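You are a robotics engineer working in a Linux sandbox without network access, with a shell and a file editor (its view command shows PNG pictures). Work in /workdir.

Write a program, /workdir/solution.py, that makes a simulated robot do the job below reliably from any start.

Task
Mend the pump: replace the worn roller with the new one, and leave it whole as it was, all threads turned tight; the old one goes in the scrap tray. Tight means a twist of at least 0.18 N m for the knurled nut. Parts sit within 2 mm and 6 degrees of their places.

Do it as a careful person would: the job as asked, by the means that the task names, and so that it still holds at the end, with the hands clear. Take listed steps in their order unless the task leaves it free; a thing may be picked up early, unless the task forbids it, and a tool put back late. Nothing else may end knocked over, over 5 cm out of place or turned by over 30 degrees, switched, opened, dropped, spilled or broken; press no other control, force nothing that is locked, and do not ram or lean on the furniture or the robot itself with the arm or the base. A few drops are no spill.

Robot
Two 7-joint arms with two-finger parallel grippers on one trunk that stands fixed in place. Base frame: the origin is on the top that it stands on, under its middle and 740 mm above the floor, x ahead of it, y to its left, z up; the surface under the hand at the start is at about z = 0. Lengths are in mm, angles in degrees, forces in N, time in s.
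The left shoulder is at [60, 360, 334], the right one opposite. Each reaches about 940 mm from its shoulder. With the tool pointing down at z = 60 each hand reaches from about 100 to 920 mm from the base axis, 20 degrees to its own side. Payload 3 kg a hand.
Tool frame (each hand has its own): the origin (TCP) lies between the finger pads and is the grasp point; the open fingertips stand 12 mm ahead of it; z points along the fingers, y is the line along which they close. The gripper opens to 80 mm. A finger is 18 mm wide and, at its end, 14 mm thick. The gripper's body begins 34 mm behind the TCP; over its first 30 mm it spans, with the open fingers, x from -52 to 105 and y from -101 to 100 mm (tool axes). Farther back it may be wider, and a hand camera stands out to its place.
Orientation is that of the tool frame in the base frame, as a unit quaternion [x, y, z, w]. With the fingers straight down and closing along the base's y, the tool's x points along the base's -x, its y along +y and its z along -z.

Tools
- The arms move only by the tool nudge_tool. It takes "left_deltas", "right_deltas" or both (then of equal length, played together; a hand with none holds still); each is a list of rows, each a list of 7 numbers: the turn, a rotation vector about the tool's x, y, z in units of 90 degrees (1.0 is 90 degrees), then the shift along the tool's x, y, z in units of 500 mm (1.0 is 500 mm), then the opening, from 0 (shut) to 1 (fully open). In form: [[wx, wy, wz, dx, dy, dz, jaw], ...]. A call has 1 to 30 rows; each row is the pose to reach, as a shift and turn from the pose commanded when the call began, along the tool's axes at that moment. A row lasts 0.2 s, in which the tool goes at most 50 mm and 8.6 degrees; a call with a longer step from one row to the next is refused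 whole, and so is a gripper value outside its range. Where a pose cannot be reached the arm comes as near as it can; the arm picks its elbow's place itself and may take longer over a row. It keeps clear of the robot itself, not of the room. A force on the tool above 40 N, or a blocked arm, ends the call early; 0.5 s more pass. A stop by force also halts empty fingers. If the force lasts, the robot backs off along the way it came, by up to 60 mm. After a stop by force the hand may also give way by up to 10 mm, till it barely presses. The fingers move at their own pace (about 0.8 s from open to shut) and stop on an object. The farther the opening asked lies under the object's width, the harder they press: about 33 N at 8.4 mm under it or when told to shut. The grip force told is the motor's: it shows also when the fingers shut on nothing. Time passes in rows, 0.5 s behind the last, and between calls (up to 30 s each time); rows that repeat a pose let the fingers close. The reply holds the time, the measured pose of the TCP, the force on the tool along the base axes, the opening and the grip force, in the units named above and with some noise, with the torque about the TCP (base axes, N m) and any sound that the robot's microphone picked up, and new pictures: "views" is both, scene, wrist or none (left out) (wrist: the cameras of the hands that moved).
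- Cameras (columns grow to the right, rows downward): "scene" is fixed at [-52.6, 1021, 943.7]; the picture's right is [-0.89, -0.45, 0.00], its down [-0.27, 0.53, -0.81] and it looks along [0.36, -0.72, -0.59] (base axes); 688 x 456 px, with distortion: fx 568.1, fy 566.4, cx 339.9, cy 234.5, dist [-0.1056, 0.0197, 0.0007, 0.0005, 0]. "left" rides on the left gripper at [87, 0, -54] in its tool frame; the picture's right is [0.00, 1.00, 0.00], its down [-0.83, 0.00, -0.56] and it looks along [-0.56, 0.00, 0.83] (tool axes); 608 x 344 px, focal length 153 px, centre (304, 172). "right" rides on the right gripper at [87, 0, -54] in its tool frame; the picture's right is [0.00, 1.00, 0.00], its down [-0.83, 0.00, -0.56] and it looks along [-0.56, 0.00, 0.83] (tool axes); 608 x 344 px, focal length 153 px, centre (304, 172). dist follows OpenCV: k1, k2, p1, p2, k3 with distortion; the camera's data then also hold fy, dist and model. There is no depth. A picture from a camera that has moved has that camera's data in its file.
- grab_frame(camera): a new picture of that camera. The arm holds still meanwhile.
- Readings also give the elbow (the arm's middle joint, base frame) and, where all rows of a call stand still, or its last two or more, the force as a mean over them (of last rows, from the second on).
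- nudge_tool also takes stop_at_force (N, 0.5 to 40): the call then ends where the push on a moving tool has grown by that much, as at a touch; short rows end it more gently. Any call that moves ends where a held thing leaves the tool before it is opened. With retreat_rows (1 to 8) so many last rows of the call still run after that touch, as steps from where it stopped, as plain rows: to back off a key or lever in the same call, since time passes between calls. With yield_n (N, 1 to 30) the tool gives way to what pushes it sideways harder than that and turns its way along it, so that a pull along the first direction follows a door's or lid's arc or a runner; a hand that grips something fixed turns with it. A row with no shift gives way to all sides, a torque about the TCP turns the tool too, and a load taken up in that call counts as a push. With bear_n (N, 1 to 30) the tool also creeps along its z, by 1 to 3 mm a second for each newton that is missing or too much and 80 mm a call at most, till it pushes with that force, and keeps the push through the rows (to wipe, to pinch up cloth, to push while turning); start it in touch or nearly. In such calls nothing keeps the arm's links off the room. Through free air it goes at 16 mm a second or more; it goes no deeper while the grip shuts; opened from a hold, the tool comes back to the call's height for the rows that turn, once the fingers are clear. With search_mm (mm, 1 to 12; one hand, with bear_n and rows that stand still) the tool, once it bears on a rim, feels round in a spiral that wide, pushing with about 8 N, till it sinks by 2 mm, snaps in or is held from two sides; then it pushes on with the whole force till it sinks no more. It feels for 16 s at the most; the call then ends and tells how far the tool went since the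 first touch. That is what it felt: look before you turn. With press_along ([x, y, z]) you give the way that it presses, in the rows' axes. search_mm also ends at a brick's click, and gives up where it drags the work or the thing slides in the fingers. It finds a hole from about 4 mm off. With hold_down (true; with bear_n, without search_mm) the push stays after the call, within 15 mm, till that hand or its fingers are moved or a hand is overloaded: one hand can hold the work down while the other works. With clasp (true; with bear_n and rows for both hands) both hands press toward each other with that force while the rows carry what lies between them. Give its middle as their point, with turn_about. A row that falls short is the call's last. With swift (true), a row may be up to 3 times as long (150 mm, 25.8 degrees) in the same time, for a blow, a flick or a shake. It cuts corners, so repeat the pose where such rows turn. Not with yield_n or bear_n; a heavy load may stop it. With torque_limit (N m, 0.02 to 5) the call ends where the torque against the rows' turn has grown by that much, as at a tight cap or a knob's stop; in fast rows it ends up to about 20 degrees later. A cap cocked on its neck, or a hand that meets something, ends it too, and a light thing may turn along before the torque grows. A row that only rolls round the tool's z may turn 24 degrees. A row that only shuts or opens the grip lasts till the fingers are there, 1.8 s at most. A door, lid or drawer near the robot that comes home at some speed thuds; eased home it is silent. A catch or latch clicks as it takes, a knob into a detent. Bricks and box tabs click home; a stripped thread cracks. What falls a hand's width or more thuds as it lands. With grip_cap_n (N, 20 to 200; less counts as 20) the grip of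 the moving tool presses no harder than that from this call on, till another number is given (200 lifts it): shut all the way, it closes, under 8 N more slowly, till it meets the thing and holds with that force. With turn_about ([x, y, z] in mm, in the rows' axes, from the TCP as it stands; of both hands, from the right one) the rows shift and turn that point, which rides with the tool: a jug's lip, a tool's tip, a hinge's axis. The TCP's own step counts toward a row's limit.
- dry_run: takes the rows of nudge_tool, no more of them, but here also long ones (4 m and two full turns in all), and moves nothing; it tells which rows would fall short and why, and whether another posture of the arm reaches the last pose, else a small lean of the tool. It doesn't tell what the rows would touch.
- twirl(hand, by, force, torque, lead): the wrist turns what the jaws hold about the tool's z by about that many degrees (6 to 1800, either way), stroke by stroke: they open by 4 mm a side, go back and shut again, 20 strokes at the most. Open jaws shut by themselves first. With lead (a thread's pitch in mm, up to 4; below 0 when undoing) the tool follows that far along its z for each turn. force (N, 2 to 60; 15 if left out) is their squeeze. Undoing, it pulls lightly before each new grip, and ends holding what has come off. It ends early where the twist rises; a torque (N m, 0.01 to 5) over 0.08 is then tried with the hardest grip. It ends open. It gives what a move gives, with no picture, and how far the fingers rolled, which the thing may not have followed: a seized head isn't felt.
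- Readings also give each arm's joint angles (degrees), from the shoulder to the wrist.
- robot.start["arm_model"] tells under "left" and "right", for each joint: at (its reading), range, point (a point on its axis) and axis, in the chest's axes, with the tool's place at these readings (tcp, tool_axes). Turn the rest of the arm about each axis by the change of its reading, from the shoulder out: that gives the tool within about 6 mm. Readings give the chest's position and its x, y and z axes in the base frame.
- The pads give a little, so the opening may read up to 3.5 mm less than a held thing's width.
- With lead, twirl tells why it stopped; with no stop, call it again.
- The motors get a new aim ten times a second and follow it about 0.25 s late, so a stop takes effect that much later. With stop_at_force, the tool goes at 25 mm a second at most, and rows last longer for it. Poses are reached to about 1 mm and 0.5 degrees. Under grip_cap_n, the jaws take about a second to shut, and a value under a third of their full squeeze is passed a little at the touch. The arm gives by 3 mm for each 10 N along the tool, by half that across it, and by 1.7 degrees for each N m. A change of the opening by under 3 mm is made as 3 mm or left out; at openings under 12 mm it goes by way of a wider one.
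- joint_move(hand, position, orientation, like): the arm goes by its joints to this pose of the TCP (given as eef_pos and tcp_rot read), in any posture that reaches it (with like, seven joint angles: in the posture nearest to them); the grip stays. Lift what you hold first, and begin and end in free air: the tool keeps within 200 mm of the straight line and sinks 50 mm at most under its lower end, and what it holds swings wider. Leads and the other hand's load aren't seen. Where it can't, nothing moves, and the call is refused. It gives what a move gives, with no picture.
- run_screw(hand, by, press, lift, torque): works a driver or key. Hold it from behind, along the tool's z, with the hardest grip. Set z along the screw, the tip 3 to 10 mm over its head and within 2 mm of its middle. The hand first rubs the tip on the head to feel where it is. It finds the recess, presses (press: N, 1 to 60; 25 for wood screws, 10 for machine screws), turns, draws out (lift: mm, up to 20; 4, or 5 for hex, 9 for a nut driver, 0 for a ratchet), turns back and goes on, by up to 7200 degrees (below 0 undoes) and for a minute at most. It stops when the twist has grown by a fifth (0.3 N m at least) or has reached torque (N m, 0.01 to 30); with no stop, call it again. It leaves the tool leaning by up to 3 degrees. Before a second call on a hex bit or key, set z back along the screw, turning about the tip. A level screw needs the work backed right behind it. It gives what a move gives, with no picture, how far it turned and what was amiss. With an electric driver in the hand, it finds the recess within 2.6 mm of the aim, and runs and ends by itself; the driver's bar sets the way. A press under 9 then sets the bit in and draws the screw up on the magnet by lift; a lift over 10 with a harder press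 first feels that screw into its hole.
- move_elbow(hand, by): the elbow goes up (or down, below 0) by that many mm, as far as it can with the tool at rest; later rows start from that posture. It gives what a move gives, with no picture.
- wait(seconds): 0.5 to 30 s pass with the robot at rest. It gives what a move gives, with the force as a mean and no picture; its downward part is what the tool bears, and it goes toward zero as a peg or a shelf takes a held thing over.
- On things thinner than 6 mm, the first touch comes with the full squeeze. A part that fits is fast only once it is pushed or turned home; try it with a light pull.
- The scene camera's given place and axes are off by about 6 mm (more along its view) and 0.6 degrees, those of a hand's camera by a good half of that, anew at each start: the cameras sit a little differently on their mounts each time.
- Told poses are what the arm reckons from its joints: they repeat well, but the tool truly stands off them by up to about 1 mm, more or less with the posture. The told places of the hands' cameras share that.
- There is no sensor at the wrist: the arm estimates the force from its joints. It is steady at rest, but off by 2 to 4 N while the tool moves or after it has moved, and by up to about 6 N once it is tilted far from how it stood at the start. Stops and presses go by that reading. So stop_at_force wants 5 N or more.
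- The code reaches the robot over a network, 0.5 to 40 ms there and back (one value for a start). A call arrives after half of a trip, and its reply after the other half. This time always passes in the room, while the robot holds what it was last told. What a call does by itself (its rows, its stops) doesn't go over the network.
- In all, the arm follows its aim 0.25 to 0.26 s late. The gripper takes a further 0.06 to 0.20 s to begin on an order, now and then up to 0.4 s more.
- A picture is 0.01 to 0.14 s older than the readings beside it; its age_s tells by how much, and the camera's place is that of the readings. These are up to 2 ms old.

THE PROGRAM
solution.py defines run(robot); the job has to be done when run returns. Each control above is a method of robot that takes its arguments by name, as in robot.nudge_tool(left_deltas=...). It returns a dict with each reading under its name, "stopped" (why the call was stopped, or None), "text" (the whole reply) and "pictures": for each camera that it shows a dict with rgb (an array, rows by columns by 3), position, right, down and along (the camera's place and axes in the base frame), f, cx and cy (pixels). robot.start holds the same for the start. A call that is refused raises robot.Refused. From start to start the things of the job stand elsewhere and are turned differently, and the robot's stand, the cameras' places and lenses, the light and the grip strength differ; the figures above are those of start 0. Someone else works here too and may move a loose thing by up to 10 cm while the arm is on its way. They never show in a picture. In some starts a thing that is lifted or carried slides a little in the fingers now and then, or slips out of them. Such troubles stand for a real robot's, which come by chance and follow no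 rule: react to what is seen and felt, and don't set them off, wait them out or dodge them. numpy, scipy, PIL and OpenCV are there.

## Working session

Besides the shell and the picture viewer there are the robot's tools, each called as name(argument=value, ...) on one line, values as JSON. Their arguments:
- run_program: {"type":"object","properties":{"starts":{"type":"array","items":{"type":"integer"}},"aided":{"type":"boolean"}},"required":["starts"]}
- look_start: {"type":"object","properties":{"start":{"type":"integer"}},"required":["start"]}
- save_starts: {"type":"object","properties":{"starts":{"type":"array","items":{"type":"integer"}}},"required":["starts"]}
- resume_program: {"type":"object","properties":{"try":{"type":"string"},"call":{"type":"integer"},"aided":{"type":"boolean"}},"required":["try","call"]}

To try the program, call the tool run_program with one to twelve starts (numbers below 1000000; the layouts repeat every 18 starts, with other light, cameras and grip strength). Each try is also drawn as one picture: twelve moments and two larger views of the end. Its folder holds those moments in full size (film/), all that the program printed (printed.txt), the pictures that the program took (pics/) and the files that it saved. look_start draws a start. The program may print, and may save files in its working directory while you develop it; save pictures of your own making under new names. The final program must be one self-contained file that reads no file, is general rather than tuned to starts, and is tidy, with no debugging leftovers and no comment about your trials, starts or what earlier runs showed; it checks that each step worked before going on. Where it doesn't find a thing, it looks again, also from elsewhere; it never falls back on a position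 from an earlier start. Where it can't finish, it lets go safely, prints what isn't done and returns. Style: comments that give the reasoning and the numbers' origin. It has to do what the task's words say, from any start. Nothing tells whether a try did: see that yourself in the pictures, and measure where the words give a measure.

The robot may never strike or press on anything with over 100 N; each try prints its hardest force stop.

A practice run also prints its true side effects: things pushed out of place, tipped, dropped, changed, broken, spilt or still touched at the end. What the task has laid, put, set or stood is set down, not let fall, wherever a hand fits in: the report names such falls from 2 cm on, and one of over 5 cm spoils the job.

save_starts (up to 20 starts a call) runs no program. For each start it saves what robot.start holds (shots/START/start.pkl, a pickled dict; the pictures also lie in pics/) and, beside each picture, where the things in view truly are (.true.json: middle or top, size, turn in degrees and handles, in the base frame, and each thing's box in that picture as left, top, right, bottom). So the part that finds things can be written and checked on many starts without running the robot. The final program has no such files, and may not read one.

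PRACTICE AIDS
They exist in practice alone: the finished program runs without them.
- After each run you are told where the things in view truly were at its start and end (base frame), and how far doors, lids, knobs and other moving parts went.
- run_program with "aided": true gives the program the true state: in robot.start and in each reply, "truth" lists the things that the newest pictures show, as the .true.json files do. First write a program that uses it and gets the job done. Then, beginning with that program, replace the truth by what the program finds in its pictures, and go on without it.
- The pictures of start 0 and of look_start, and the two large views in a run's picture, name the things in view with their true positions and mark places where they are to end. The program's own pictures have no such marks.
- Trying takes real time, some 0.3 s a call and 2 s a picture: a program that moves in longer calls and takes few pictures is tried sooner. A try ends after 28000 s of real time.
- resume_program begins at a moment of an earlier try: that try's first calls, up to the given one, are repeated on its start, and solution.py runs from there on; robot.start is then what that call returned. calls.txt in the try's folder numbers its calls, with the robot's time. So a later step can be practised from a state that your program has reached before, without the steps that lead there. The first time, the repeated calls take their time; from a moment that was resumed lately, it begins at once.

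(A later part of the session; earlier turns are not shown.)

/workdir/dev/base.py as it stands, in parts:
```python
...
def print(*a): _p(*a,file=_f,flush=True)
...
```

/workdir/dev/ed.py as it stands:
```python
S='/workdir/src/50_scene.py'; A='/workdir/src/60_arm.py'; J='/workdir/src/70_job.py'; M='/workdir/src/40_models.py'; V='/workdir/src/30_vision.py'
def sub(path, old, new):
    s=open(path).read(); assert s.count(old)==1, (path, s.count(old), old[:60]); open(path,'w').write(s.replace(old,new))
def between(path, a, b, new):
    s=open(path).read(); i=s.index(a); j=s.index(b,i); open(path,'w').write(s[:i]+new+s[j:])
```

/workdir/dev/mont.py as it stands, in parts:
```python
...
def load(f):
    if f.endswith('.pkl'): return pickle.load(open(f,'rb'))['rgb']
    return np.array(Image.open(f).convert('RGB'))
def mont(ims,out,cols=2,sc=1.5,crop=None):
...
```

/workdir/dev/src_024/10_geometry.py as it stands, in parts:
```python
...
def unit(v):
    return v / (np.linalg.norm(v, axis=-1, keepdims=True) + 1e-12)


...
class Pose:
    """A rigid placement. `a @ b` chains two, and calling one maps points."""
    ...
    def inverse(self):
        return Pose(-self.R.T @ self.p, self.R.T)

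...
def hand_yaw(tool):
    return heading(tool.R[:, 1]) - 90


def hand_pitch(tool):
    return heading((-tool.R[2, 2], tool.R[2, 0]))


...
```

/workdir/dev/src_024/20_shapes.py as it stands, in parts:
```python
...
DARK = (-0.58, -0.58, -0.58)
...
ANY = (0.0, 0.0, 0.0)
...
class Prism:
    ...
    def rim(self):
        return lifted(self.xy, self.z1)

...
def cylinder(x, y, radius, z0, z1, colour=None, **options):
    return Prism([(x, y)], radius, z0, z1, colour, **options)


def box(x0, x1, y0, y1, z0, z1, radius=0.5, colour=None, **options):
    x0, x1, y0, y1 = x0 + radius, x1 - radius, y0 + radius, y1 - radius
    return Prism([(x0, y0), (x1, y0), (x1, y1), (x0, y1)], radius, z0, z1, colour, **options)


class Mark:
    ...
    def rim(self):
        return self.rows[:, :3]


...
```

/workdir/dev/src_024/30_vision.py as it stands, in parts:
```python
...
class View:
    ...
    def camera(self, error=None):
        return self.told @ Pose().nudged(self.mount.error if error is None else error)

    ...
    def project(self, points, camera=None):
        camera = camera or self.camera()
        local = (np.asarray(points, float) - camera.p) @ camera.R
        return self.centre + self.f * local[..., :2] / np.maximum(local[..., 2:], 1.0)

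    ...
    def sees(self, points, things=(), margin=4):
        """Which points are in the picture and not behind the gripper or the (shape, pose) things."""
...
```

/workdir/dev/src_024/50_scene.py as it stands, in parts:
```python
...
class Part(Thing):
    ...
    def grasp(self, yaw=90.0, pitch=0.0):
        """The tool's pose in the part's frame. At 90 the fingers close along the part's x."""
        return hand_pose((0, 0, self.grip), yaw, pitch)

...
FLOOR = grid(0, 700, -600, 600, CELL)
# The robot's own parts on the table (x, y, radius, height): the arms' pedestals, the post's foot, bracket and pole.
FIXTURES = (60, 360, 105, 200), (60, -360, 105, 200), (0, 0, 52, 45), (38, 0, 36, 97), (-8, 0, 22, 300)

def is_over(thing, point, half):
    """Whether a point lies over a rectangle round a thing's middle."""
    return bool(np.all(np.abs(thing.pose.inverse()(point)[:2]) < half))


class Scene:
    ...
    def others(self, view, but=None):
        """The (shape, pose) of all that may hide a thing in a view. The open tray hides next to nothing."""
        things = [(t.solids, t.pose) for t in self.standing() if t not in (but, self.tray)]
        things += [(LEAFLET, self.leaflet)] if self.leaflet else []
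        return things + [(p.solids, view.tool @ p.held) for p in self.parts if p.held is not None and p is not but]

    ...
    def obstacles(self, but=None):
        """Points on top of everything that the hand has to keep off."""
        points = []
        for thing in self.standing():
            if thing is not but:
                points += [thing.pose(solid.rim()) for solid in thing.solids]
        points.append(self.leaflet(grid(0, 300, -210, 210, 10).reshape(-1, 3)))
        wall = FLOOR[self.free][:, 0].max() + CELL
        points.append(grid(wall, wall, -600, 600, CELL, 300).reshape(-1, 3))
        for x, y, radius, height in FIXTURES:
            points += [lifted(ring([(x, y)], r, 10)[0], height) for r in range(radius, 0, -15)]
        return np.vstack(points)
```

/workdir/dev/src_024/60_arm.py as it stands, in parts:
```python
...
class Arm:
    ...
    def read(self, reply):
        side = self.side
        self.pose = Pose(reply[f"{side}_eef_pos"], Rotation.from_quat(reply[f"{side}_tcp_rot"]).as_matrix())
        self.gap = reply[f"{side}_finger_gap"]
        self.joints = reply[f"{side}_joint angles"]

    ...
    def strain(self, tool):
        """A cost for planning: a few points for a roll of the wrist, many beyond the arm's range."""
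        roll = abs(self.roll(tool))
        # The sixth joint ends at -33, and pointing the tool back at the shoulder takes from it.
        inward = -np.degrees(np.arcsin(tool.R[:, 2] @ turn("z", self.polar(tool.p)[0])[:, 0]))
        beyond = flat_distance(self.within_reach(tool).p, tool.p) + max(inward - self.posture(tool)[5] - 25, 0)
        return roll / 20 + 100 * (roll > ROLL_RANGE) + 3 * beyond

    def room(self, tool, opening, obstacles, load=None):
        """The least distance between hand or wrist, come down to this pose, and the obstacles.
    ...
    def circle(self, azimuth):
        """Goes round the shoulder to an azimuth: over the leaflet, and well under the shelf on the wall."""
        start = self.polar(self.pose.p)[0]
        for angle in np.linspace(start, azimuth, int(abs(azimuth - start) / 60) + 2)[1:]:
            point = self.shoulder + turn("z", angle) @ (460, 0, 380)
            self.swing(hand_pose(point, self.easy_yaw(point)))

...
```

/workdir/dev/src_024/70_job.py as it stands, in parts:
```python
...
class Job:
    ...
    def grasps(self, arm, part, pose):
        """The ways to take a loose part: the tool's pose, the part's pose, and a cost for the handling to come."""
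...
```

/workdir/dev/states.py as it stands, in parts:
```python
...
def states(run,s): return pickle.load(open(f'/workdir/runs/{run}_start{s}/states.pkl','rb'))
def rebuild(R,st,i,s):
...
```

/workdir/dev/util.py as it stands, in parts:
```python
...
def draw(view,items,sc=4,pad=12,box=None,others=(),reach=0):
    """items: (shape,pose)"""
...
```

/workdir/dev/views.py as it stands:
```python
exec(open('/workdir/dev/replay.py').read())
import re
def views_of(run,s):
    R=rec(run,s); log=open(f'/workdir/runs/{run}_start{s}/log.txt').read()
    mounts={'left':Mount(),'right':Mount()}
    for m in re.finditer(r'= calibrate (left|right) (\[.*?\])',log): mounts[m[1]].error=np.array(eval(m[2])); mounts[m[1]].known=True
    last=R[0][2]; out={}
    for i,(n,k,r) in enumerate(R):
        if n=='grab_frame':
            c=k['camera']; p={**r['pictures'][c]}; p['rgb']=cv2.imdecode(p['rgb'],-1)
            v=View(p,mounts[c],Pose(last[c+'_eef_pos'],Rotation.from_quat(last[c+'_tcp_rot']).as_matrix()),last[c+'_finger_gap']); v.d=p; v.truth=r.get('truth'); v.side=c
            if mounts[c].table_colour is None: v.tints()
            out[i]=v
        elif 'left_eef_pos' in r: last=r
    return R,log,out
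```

```bash
cd /workdir && for r in 020_start88 021_start106 023_start124; do echo == $r; grep -A14 "pick_up new roller" runs/$r/log.txt | head -16 | sed -E 's/ +/ /g' | grep -v ' T ' | cut -c1-170; done; ls runs/024_start142 runs/024_start142/pics | head -30
```

```text
== 020_start88
265 420.1 pick_up new roller [256.8 -21.5 75.5]
266 421.1 . nudge l 2 [ 212.3 -261.2 63.3] y-150.9 t0.1 F [ 1.7 -0.9 -1.9] Tz -0.01 g 35.4/0 q [ 10 106 -10 -68] 
266 421.1 approach new roller [153.0 -45.1 65.0 y165.0 t180.0]
267 422.8 . nudge l 6 [ 212.6 -261. 179.6] y-150.9 t0.1 F [ 2.5 0.3 -0.2] Tz 0.01 g 35.4/0 q [ 13 106 -8 -70] 
268 424.1 . nudge l 4 [ 182. -135.5 215. ] y-150.9 t0.2 F [ 1.1 -0.3 -2.2] Tz 0.12 g 35.4/0 q [ 17 134 -1 -74] 
269 428.0 . joint l 0 [153. -45.8 214.6] y-15.1 t0.2 F [ 2.2 0.7 -0.5] Tz 0.00 g 35.4/0 q [ 75 2 151 0 62] 
270 429.1 . nudge l 3 [152.9 -44.2 180.1] y-15.2 t0.3 F [ 0.9 -1.6 -2.1] Tz 0.11 g 35.4/0 q [ 2 153 1 61] 
271 429.1 = follow pump view271 ([281.1 -26.5 -0.8 y-103.4 t0.3] 0.89)
271 429.1 = follow scrap tray view271 ([186.3 -268.2 0.0 y2.2 t0.0] 0.71)
271 429.1 = follow new roller view271 ([153.2 -41.5 0.0 y0.0 t0.0] 0.97)
272 430.3 . nudge l 3 [153.2 -41.8 180.5] y0.3 t0.3 F [ 1.7 -0.4 -1.1] Tz -0.06 g 35.4/0 q [ 4 153 1 77] 
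273 435.4 . nudge l 12 stop=8.0 [152.6 -41.4 64.9] y-0.3 t0.4 F [ 1.5 0. -1.5] Tz 0.11 g 35.4/0 q [ 4 153 -3 79] 
274 435.4 = follow new roller view274 ([153.2 -41.9 0.0 y0.0 t0.0] 0.97)
== 021_start106
261 418.2 pick_up new roller [256.1 -21.7 76. ]
262 419.3 . nudge l 2 [ 210.2 -262.8 64. ] y-151.8 t0.6 F [-0.2 -0.1 -1.4] Tz -0.02 g 35.2/0 q [ 3 106 -4 -73] 
262 419.3 approach new roller [153.1 -48.2 65.0 y165.0 t180.0]
263 421.1 . nudge l 6 [ 209.4 -262. 180.3] y-151.8 t0.5 F [ 0.3 0.4 -1.8] Tz 0.07 g 35.2/0 q [ 5 106 -3 -73] 
264 422.4 . nudge l 4 [ 179.7 -135.8 214.9] y-151.8 t0.5 F [-0.2 -1.1 -0.9] Tz -0.06 g 35.2/0 q [ 7 134 -1 -74] 
265 426.3 . joint l 0 [152.9 -48.2 215. ] y-14.8 t0.3 F [-0.7 0.5 0. ] Tz 0.04 g 35.2/0 q [ 74 3 151 0 62] 
266 427.5 . nudge l 3 [153.8 -48.3 180. ] y-14.9 t0.3 F [ 0. -0.2 -1. ] Tz -0.06 g 35.2/0 q [ 3 152 1 61] 
267 427.5 = follow pump view267 ([280.1 -27.0 0.0 y-103.7 t0.2] 0.92)
267 427.5 = follow scrap tray view267 ([186.4 -270.3 0.0 y1.2 t0.0] 0.71)
267 427.5 = follow new roller view267 ([152.7 -41.6 0.0 y0.0 t0.0] 0.88)
268 428.7 . nudge l 3 [151.8 -41.9 179.7] y-0.1 t0.3 F [-0.1 -0.6 -1.7] Tz 0.04 g 35.2/0 q [ 5 153 1 76] 
269 433.8 . nudge l 12 stop=8.0 [153.1 -41.5 64.9] y-0.1 t0.1 F [-0.2 -0.5 -0.1] Tz -0.18 g 35.2/0 q [ 4 153 -4 80] 
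270 433.8 = follow new roller view270 ([152.8 -41.7 0.0 y0.0 t0.0] 0.98)
270 433.8 close_on new roller [152.8 -41.7 25.0 y180.0 t180.0]
271 436.0 . nudge l 8 stop=8.0 [152.4 -42. 25.1] y-0.1 t0.3 F [-0.1 1.3 -1.3] Tz 0.05 g 35.2/0 q [ 1 151 -3 79] 
== 023_start124
382 623.4 pick_up new roller [256.4 -21.2 74.9]
383 624.6 . nudge l 2 [ 212.6 -265.6 63.2] y-151.1 t0.9 F [ 0.5 -0.7 -2.1] Tz 0.01 g 34.8/0 q [ 2 105 -4 -72] head pan, tilt: [-20.7, 66.5]
383 624.6 approach new roller [151.7 -44.1 65.0 y165.0 t180.0]
384 626.3 . nudge l 6 [ 211.9 -266.9 181.2] y-151.1 t0.9 F [ 0.1 0.3 -2.6] Tz -0.24 g 34.8/0 q [ 4 105 -4 -72] head pan, tilt: [-20.7, 66.5]
385 627.7 . nudge l 4 [ 182.1 -139.5 213.7] y-151.1 t0.9 F [ 0.4 -1.6 -1. ] Tz -0.04 g 34.8/0 q [ 7 133 -2 -73] head pan, tilt: [-20.7, 66.5]
386 631.6 . joint l 0 [151.1 -44.2 215.1] y-15.1 t0.2 F [ 1.9 -1.3 -0.9] Tz 0.02 g 34.8/0 q [ 74 3 152 1 62] head pan, tilt: [-20.7, 66.5]
387 632.7 . nudge l 3 [152.1 -43.8 180. ] y-15.1 t0.1 F [ 0.2 -1. -1.1] Tz 0.02 g 34.8/0 q [ 4 153 1 62] head pan, tilt: [-20.7, 66.5]
388 632.7 = follow pump view388 ([281.4 -26.4 -0.7 y-103.2 t0.4] 0.94)
388 632.7 = follow scrap tray view388 ([189.7 -272.9 0.0 y1.7 t0.0] 0.72)
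388 632.7 = follow new roller view388 ([153.6 -41.9 0.0 y0.0 t0.0] 0.94)
389 634.0 . nudge l 3 [153.5 -42.3 179.9] y0.3 t0.4 F [ 0.1 -0.1 -1.2] Tz -0.04 g 34.8/0 q [ 5 153 2 76] head pan, tilt: [-20.7, 66.5]
390 639.1 . nudge l 12 stop=8.0 [153.9 -42.2 64.8] y-0.1 t0.3 F [-0.1 -0.1 0.7] Tz -0.15 g 34.8/0 q [ 2 153 -1 77] head pan, tilt: [-20.7, 66.5]
391 639.1 = follow new roller view391 ([153.2 -42.2 0.0 y0.0 t0.0] 0.97)
runs/024_start142:
calls.txt
film
film.png
log.txt
pics
printed.txt
record.pkl
solution.py
states.pkl

runs/024_start142/pics:
000_left.json
000_left.png
000_right.json
000_right.png
000_scene.json
000_scene.png
005_left.json
005_left.png
008_left.json
008_left.png
010_left.json
010_left.png
013_left.json
013_left.png
015_left.json
015_left.png
020_left.json
020_left.png
```

```bash
cd /workdir && export OMP_NUM_THREADS=1; cat dev/t_post.py; cat > /tmp/t.py <<'E'
exec(open('/workdir/dev/states.py').read())
R=rec('024',142); st=states('024',142); job,_=rebuild(R,st,'end',142); sc=job.scene; p=sc.new
obs=sc.obstacles(p)
for a in job.arms:
    L=[]
    for tool,al,cost in job.grasps(a,p,p.pose):
        L.append((a.room(tool,p.opening,obs),hand_yaw(tool),hand_pitch(tool),cost,a.strain(tool)))
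    L.sort(reverse=True); print(a.side); print(np.array(L[:6]))
ims=[]
for run,s,ii in (('021',106,(267,270)),('024',142,(4,6,8))):
    R=rec(run,s); st=states(run,s)
    for i in ii:
        job,v=rebuild(R,st,i,s)
        v.mount.error=st['end']['error'] if st['end']['side']==st[i]['side'] else v.mount.error
        ims.append(draw(v,[([cylinder(x,y,r,0,h,ANY)],Pose()) for x,y,r,h in FIXTURES[2:]],sc=2,box=(104,44,504,344)))
mont(ims,'/tmp/m.png',3,1)
E
python3 /tmp/t.py
```

```text
exec(open('/workdir/dev/views.py').read())
ims=[]
for s,ids in [(123,(385,)),(130,(120,)),(128,(117,))]:
    R,log,V=views_of('023',s)
    for i in ids:
        v=V[i]; im=cv2.resize(v.d['rgb'],None,fx=2,fy=2,interpolation=cv2.INTER_CUBIC)
        def pts(P,c):
            P=np.array(P,float); ok=(P-v.camera().p)@v.camera().R[:,2]>20
            for p in (v.project(P[ok])+.5)*2-.5:
                if abs(p).max()<3000: cv2.circle(im,(int(p[0]*16),int(p[1]*16)),14,c,-1,cv2.LINE_AA,4)
        for (x,y,r,z),c in zip(((0,0,52,45),(35,0,30,95),(0,0,22,160),(-15,0,22,220)),((255,0,0),(0,255,0),(0,255,255),(255,255,0))): pts(lifted(ring([(x,y)],r,3)[0],z),c)
        ims.append(im[150:600,700:])
mont(ims,'/tmp/m.png',3,1)
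left
[[  -6.74 -210.      0.      0.      4.42]
 [  -7.43   15.    -15.     53.    106.83]
 [  -7.43 -165.     15.     53.      2.17]
 [  -8.55   -0.      0.      0.      6.08]
 [  -8.81  -45.    -15.     53.      3.83]
 [  -8.81 -225.     15.     53.      5.17]]
right
[[  -3.92   15.    -15.     53.     18.41]
 [  -3.92 -165.     15.     53.     17.07]
 [  -6.74 -210.      0.      0.      1.58]
 [  -8.55   -0.      0.      0.      5.92]
 [  -8.81  -45.    -15.     53.    108.17]
 [  -8.81 -225.     15.     53.      0.83]]
```

View /tmp/m.png

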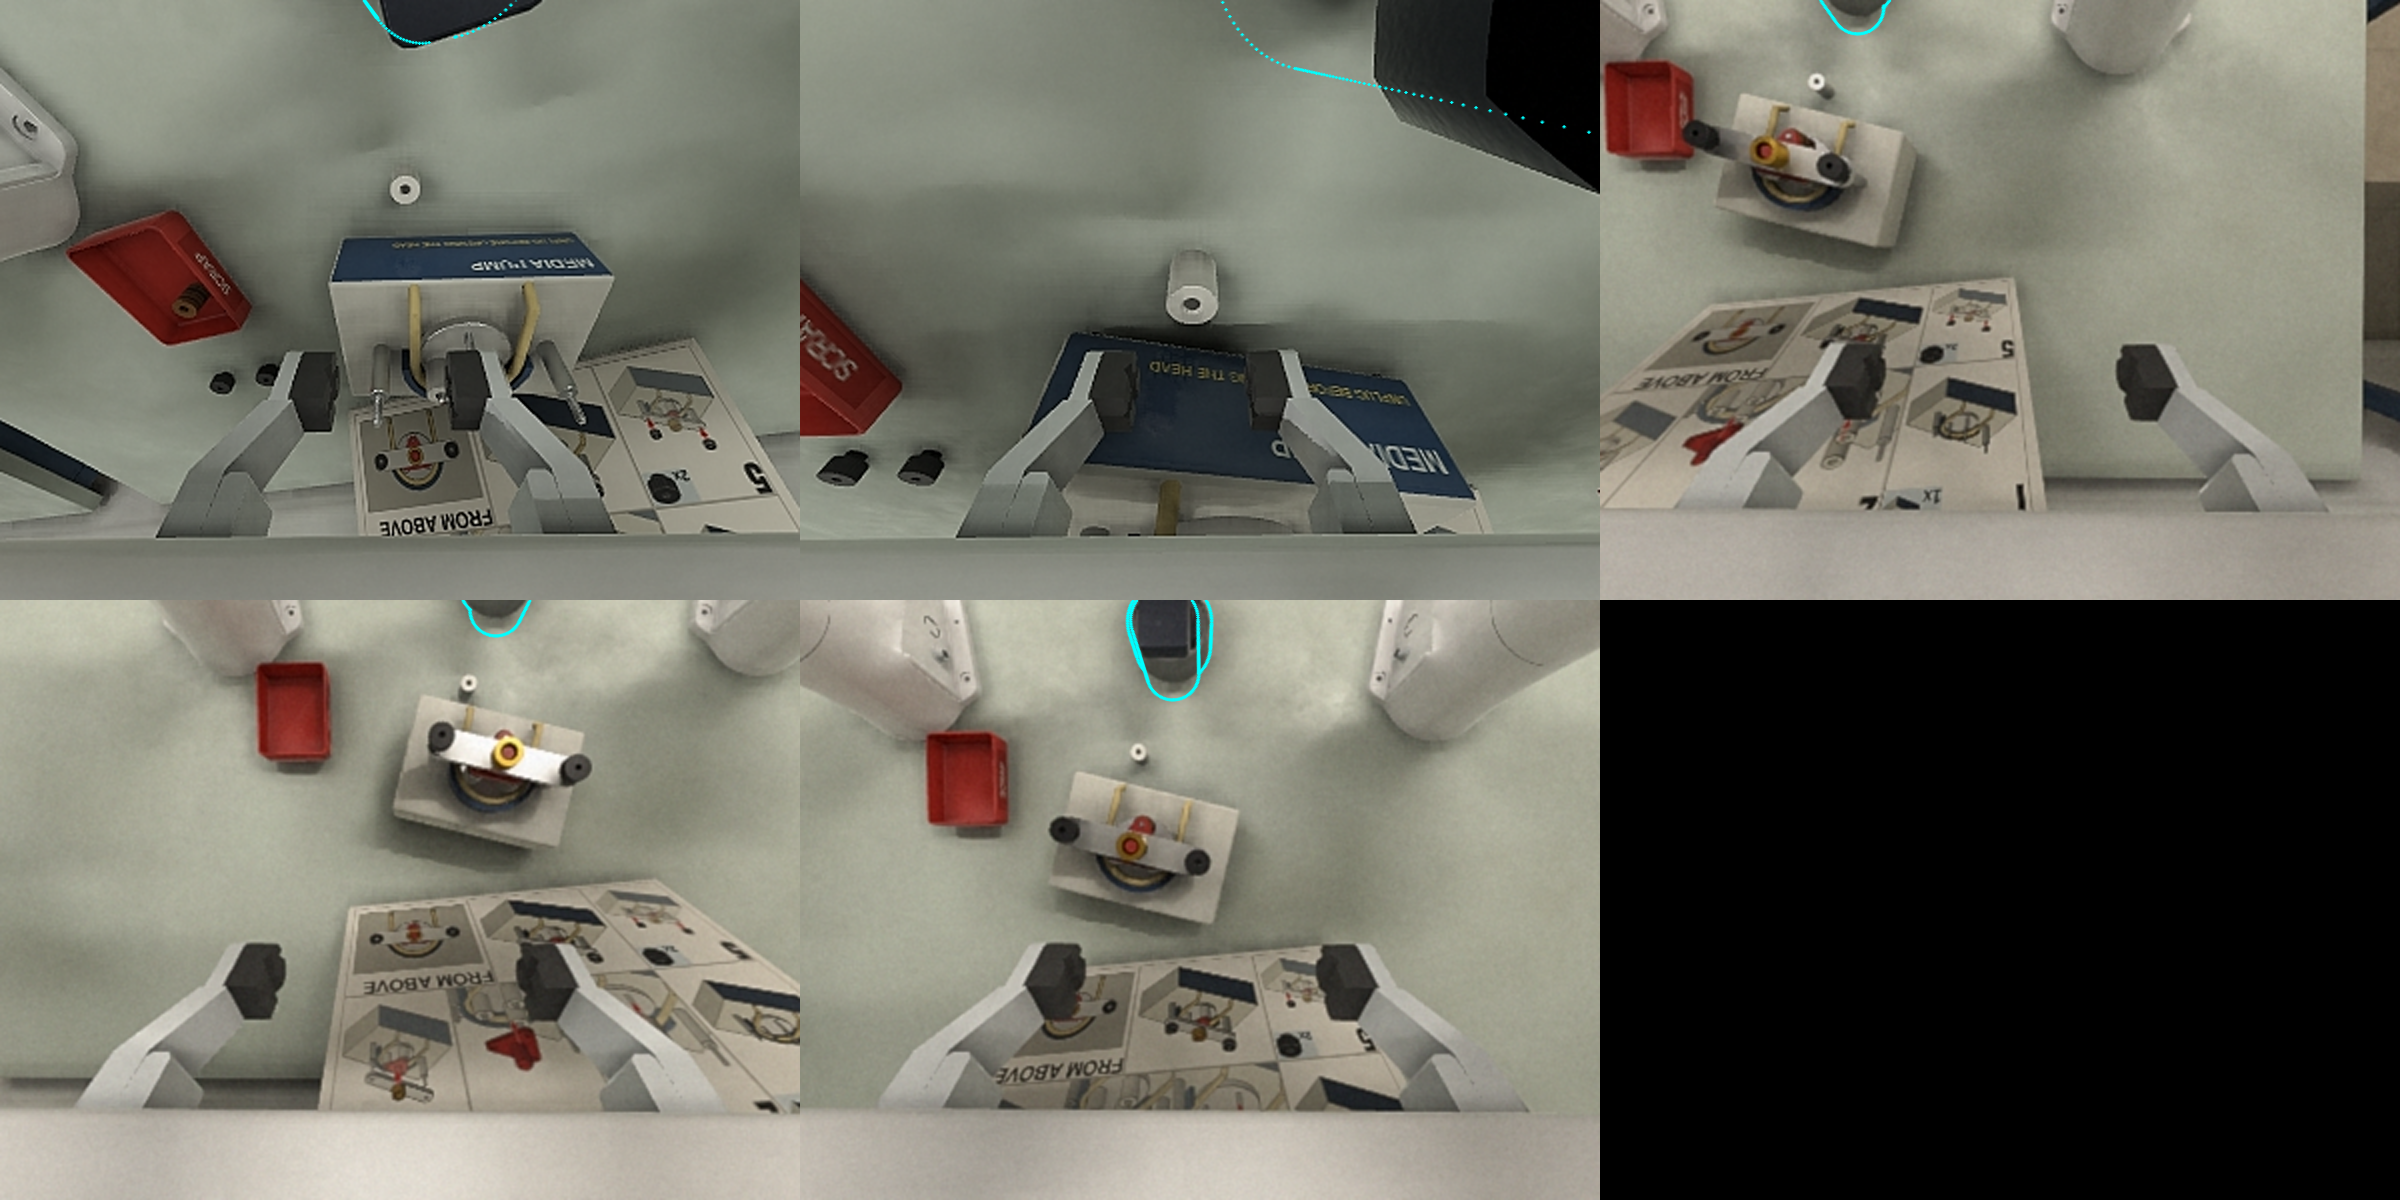

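```bash
cd /workdir && export OMP_NUM_THREADS=1; cat > /tmp/t.py <<'E'
exec(open('/workdir/dev/states.py').read())
ims=[]
for s in range(132,144):
    d=f'runs/024_start{s}/pics/000_scene'
    im=cv2.imread(d+'.png')[:,:,::-1]; j=json.load(open(d+'.json'))
    if s==132: print(j)
    R0=rec('024',s)[0][2]
    print(s,[l for l in R0['text'].split('\n') if 'head' in l or 'chest pos' in l])
    A=np.array([j['right'],j['down'],j['along']]); P=np.array(j['position'])
    def pr(X):
        L=(np.array(X,float).reshape(-1,3)-P)@A.T
        K=np.array([[j['f'],0,j['cx']],[0,j.get('fy',j['f']),j['cy']],[0,0,1]])
        return cv2.projectPoints(L,np.zeros(3),np.zeros(3),K,np.array(j.get('dist',[0]*5),float))[0][:,0]
    c=pr([0,0,100])[0]; print(c)
    im=cv2.copyMakeBorder(np.ascontiguousarray(im),200,200,200,200,cv2.BORDER_CONSTANT)
    x,y=(c+200).astype(int)
    ims.append(cv2.resize(im[y-90:y+90,x-90:x+90],None,fx=2.5,fy=2.5,interpolation=cv2.INTER_CUBIC))
mont(ims,'/tmp/m.png',4,1)
E
python3 /tmp/t.py
```

```text
{'position': [42.0, 870.6, 700.6], 'right': [-0.9195, -0.3931, 0.0], 'down': [-0.211, 0.4935, -0.8438], 'along': [0.3317, -0.7758, -0.5367], 'f': 568.1, 'cx': 339.9, 'cy': 234.5, 'fy': 566.4, 'dist': [-0.1056, 0.0197, 0.0007, 0.0005, 0], 'model': 'radial', 'age_s': 0.046}
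132 ['chest position: [-0.1, -0.3, 333.8]']
[556.43 283.3 ]
133 ['chest position: [0.2, -0.0, 334.0]']
[252.85 447.09]
134 ['chest position: [0.1, 0.2, 334.0]']
[634.15 429.69]
135 ['chest position: [-0.1, 0.1, 334.1]']
[263.36 353.4 ]
136 ['chest position: [0.1, -0.2, 334.0]']
[340.76 463.01]
137 ['chest position: [-0.0, -0.3, 334.0]']
[125.26 329.27]
138 ['chest position: [0.0, 0.3, 334.1]']
[430.42 386.77]
139 ['chest position: [0.1, -0.0, 334.1]']
[386.78 403.99]
140 ['chest position: [0.2, 0.1, 334.0]']
[ 86.24 367.24]
141 ['chest position: [0.1, 0.0, 333.8]']
[277.1  416.62]
142 ['chest position: [-0.2, 0.1, 334.0]']
[432.52 460.12]
143 ['chest position: [0.0, 0.0, 334.1]']
[276.11 387.87]
```

View /tmp/m.png

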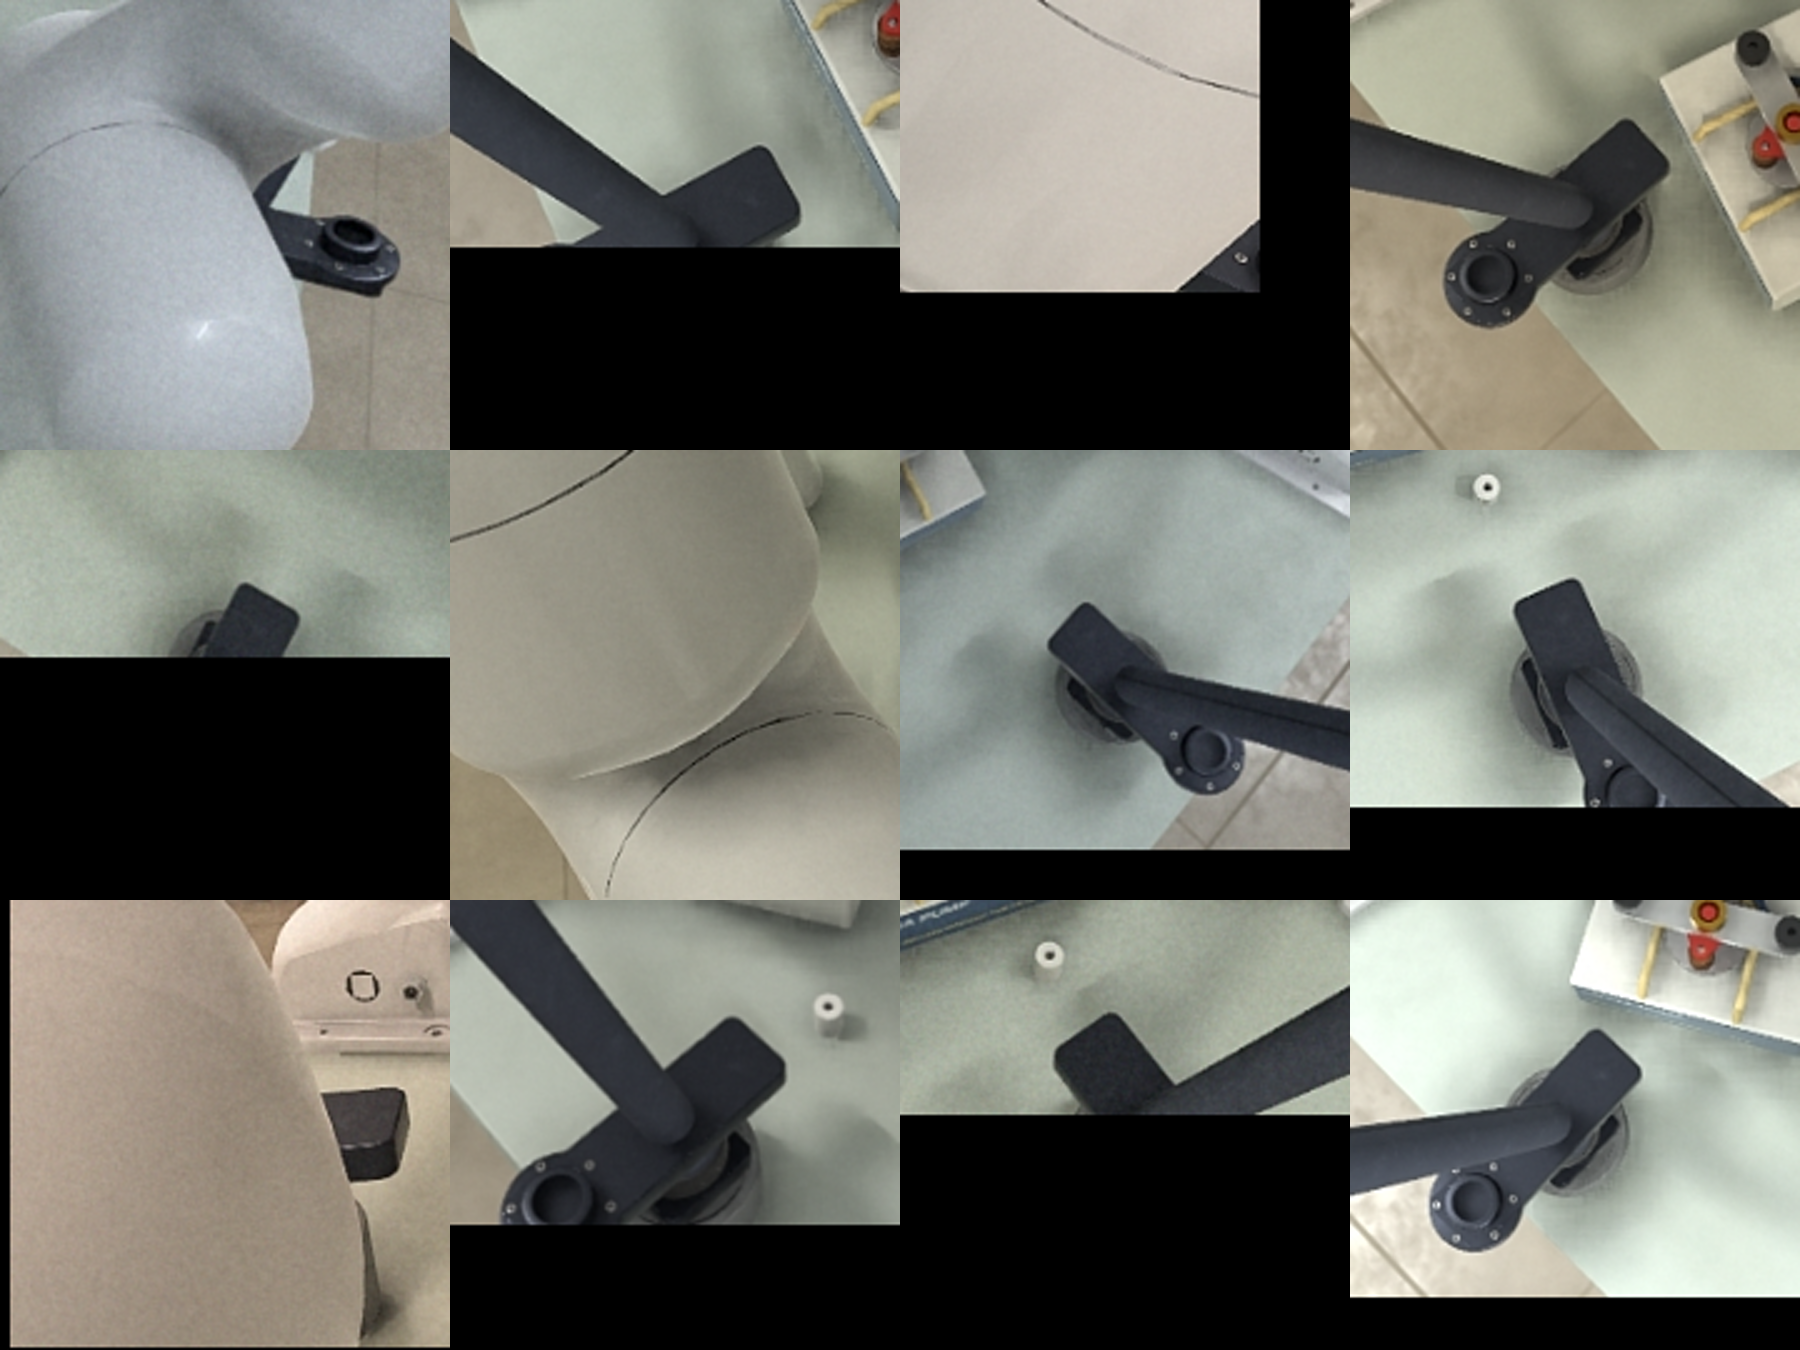

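```bash
cd /workdir && export OMP_NUM_THREADS=1; cat > /tmp/t.py <<'E'
exec(open('/workdir/dev/states.py').read())
from scipy.optimize import least_squares
obs={133:((315,143),(353,217)),135:((278,116),(322,166)),136:((241,130),(302,164)),138:((145,195),(187,149)),139:((161,153),(228,126)),140:((406,187),(397,246)),141:((286,114),(338,166)),142:((152,152),(213,110)),143:((248,126),(295,173))}
prs={}
for s in obs:
    j=json.load(open(f'runs/024_start{s}/pics/000_scene.json'))
    def pr(X,j=j):
        A=np.array([j['right'],j['down'],j['along']]); P=np.array(j['position'])
        L=(np.array(X,float).reshape(-1,3)-P)@A.T
        K=np.array([[j['f'],0,j['cx']],[0,j.get('fy',j['f']),j['cy']],[0,0,1]])
        return cv2.projectPoints(L,np.zeros(3),np.zeros(3),K,np.array(j.get('dist',[0]*5),float))[0][:,0]
    prs[s]=pr
for k in (0,1):
    def res(X): return np.concatenate([prs[s](X)[0]-((prs[s]([0,0,100])[0]+200).astype(int)-290+(np.array(obs[s][k])+.5)/2.5) for s in obs])
    r=least_squares(res,[70,0,100.]); print(r.x,r.fun.round(0))
# hand views
B=[box(-20,72,-23,23,85,105,6,DARK)]
V=[]
for run,s in (('021',106),('023',124),('024',142),('024',135),('024',141)):
    R=rec(run,s); st=states(run,s)
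    for i in st:
        if i=='end' or not st[i]['known']: continue
        job,v=rebuild(R,st,i,s)
        if v.sees([(70,23,100),(70,-23,100)],job.scene.others(v)).all() and np.linalg.norm(v.camera().p-(70,0,100))<300: V.append(v)
print(len(V)); pickle.dump([(v.d,v.mount.error,v.tool.p,v.tool.R) for v in V],open('/tmp/postviews.pkl','wb'))
ims=[]
for v in V[::max(1,len(V)//8)][:8]:
    c=v.project([40,0,70.]).astype(int); x0,y0=np.clip(c-70,0,(608-140,344-140))
    ims.append(draw(v,[(B,Pose()),([cylinder(0,0,52,0,45,ANY)],Pose())],sc=3,box=(x0,y0,x0+140,y0+140)))
mont(ims,'/tmp/m.png',4,1)
E
python3 /tmp/t.py
```

```text
[ 72.01  24.81 103.37] [ -1.  -3.  -1.   9.   1.  -4.  -0.  -3.  -3.  -2.  -6.  -2.  -0.   3. -10.  -0.   7.   3.]
[ 72.2  -27.08 101.32] [ -1.  -5.  -0.   8.   1.  -4.  -1.  -2.  -4.  -2.  -9.  -2.   2.   4. -10.   0.   8.   2.]
32
```

View /tmp/m.png

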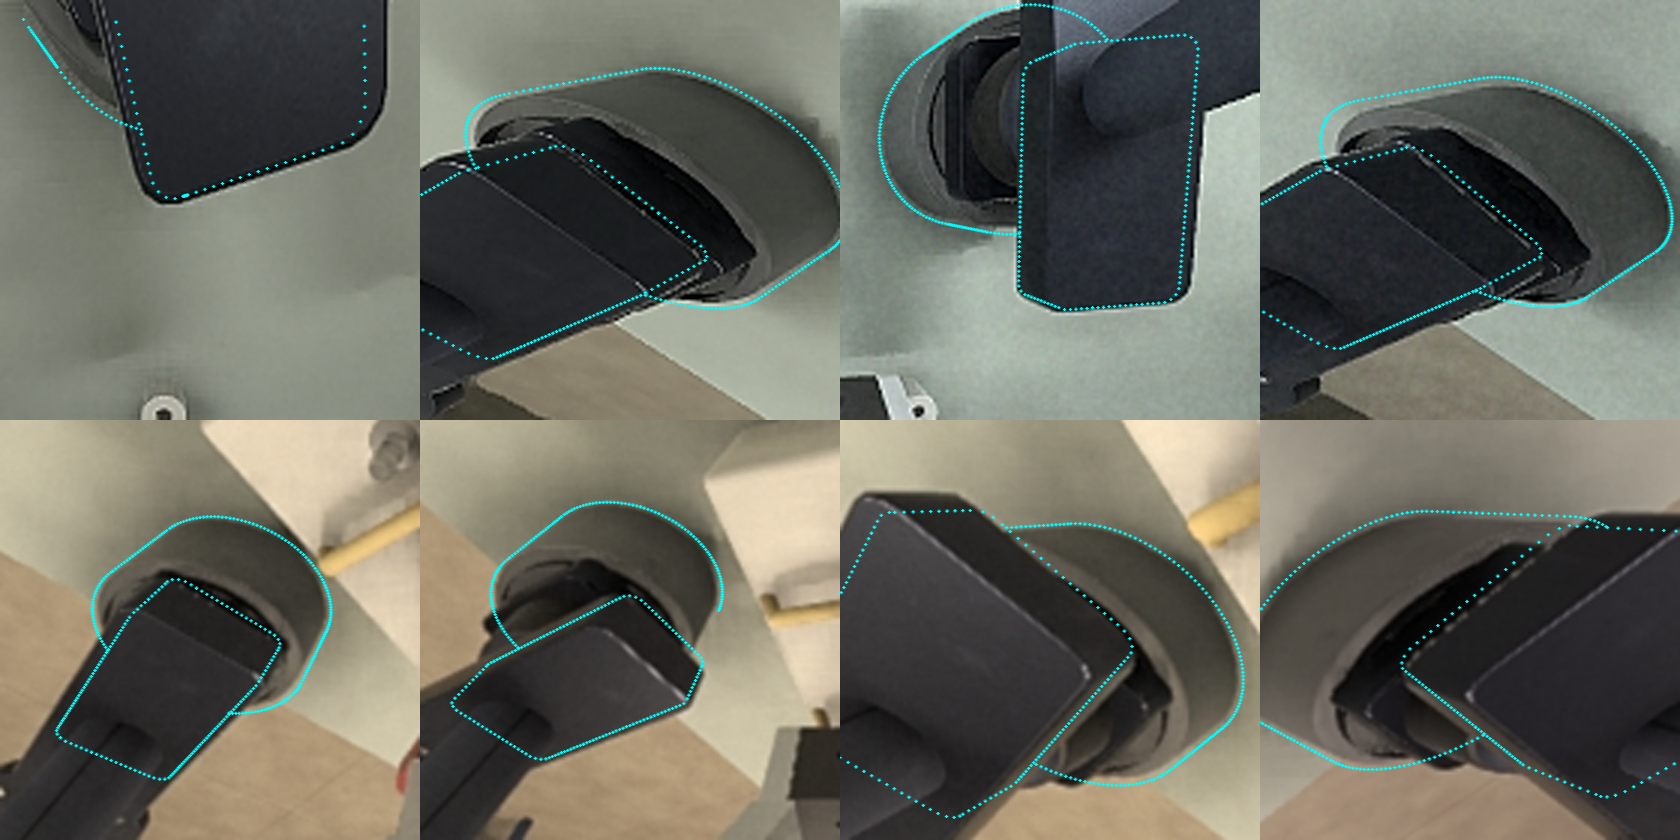

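```bash
cd /workdir && export OMP_NUM_THREADS=1; python3 - <<'E'
exec(open('dev/ed.py').read())
between(S,"# The robot's own parts on the table","def is_over(",'''# The robot's own parts on the table: the arms' pedestals, and the foot, bracket and pole of the post between them.
FIXTURES = [cylinder(60, 360, 105, 0, 200), cylinder(60, -360, 105, 0, 200), cylinder(0, 0, 52, 0, 45),
            box(-20, 73, -25, 25, 85, 105, 7), cylinder(-8, 0, 22, 105, 300)]


''')
between(S,"        for x, y, radius, height in FIXTURES:","        return np.vstack(points)","")
sub(S,"        return np.vstack(points)","        return np.vstack(points + [solid.rim() for solid in FIXTURES])")
E
tail -14 src/50_scene.py
cat > /tmp/t.py <<'E'
exec(open('/workdir/dev/states.py').read())
R=rec('024',142); st=states('024',142); job,_=rebuild(R,st,'end',142); sc=job.scene; p=sc.new
obs=sc.obstacles(p); print(p.pose.p, sc.pump.pose.p, sc.pump.pose.yaw)
for a in job.arms:
    L=[]
    for pitch in (-22,-15,-10,-5,0,5,10,15,22,30,40,50):
        b=max((a.room(t,p.opening,obs),y,a.strain(t)) for y in range(0,360,5) for t in [p.pose@p.grasp(y,pitch)] if a.strain(t)<50)
        print(a.side,pitch,np.round(b,1))
E
python3 /tmp/t.py
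```

```text
    def fit_leaflet(self, views, pose, spread):
        return fit(views, LEAFLET, pose, spread, [(self.pump.solids, self.pump.pose)], (9, 7, 5, 3, 2, 2))

    def obstacles(self, but=None):
        """Points on top of everything that the hand has to keep off."""
        points = []
        for thing in self.standing():
            if thing is not but:
                points += [thing.pose(solid.rim()) for solid in thing.solids]
        points.append(self.leaflet(grid(0, 300, -210, 210, 10).reshape(-1, 3)))
        wall = FLOOR[self.free][:, 0].max() + CELL
        points.append(grid(wall, wall, -600, 600, CELL, 300).reshape(-1, 3))
        return np.vstack(points + [solid.rim() for solid in FIXTURES])
[154.91 -40.19   0.  ] [279.9  -27.14  -0.73] -103.42092266278833
left -22 [-18.7 160.    3.9]
left -15 [ -8.8 315.    3.8]
left -10 [0.6 5.  6.3]
left -5 [1.6 5.  6.3]
left 0 [-1.6  5.   6.3]
left 5 [ -3.1 155.    4.2]
left 10 [  1.9 185.    2.7]
left 15 [ -6.8 140.    4.9]
left 22 [-19.4 125.    5.7]
left 30 [-27.7 115.    6.2]
left 40 [-28.3 260.    1.1]
left 50 [-29.  280.    2.1]
right -22 [-18.7 160.    2.1]
right -15 [-2.2 20.  30.5]
right -10 [0.6 5.  5.7]
right -5 [1.6 5.  5.7]
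right 0 [-1.6  5.   5.7]
right 5 [ -3.1 155.    1.8]
right 10 [  1.9 185.    3.3]
right 15 [ -2.2 200.   29.6]
right 22 [-19.4 125.    0.3]
right 30 [-27.9  75.    2.2]
right 40 [-28.2  75.    2.2]
right 50 [-29.3 100.    7.7]
```

```bash
cd /workdir && export OMP_NUM_THREADS=1; cat > /tmp/t.py <<'E'
exec(open('/workdir/dev/states.py').read())
C=[]
for s in range(18):
    st=pickle.load(open(f'shots/{s}/start.pkl','rb')); j=st['pictures']['scene']
    for side in ('left','right'):
        T=Pose(st[side+'_eef_pos'],Rotation.from_quat(st[side+'_tcp_rot']).as_matrix())
        def pr(X,j=j):
            A=np.array([j['right'],j['down'],j['along']]); P=np.array(j['position'])
            L=(np.array(X,float).reshape(-1,3)-P)@A.T
            K=np.array([[j['f'],0,j['cx']],[0,j.get('fy',j['f']),j['cy']],[0,0,1]])
            return cv2.projectPoints(L,np.zeros(3),np.zeros(3),K,np.array(j.get('dist',[0]*5),float))[0][:,0]
        e=T.inverse()(j['position'])-(0,0,-60); c=pr(T((0,0,-60)))[0]
        if 30<c[0]<660 and 30<c[1]<430: C.append((abs(unit(e)[1]),np.linalg.norm(e),s,side,T,pr,j))
C.sort(key=lambda c:-c[0]); ims=[]
for a,d,s,side,T,pr,j in C[:8]:
    print(s,side,round(a,2),round(d))
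    im=cv2.copyMakeBorder(np.ascontiguousarray(j['rgb']),200,200,200,200,cv2.BORDER_CONSTANT); x,y=(pr(T((20,0,-60)))[0]+200).astype(int)
    im=cv2.resize(im[y-100:y+100,x-100:x+100],None,fx=2.4,fy=2.4,interpolation=cv2.INTER_CUBIC)
    for b,col in ((box(-30,30,-102,102,-34,-34),(255,0,0)),(box(-20,20,-102,102,-34,-34),(0,255,0)),(box(0,106,-20,20,-38,-38),(0,255,255))):
        for p in (pr(T(b.rim()[::2]))+200-(x-100,y-100)+.5)*2.4-.5: cv2.circle(im,(int(p[0]*16),int(p[1]*16)),10,col,-1,cv2.LINE_AA,4)
    ims.append(im)
mont(ims,'/tmp/m.png',4,1)
E
python3 /tmp/t.py
```

```text
2 left 0.97 1204
12 right 0.93 1068
11 left 0.93 1461
2 right 0.89 779
9 right 0.89 1245
12 left 0.88 646
10 left 0.84 1002
4 right 0.83 990
```

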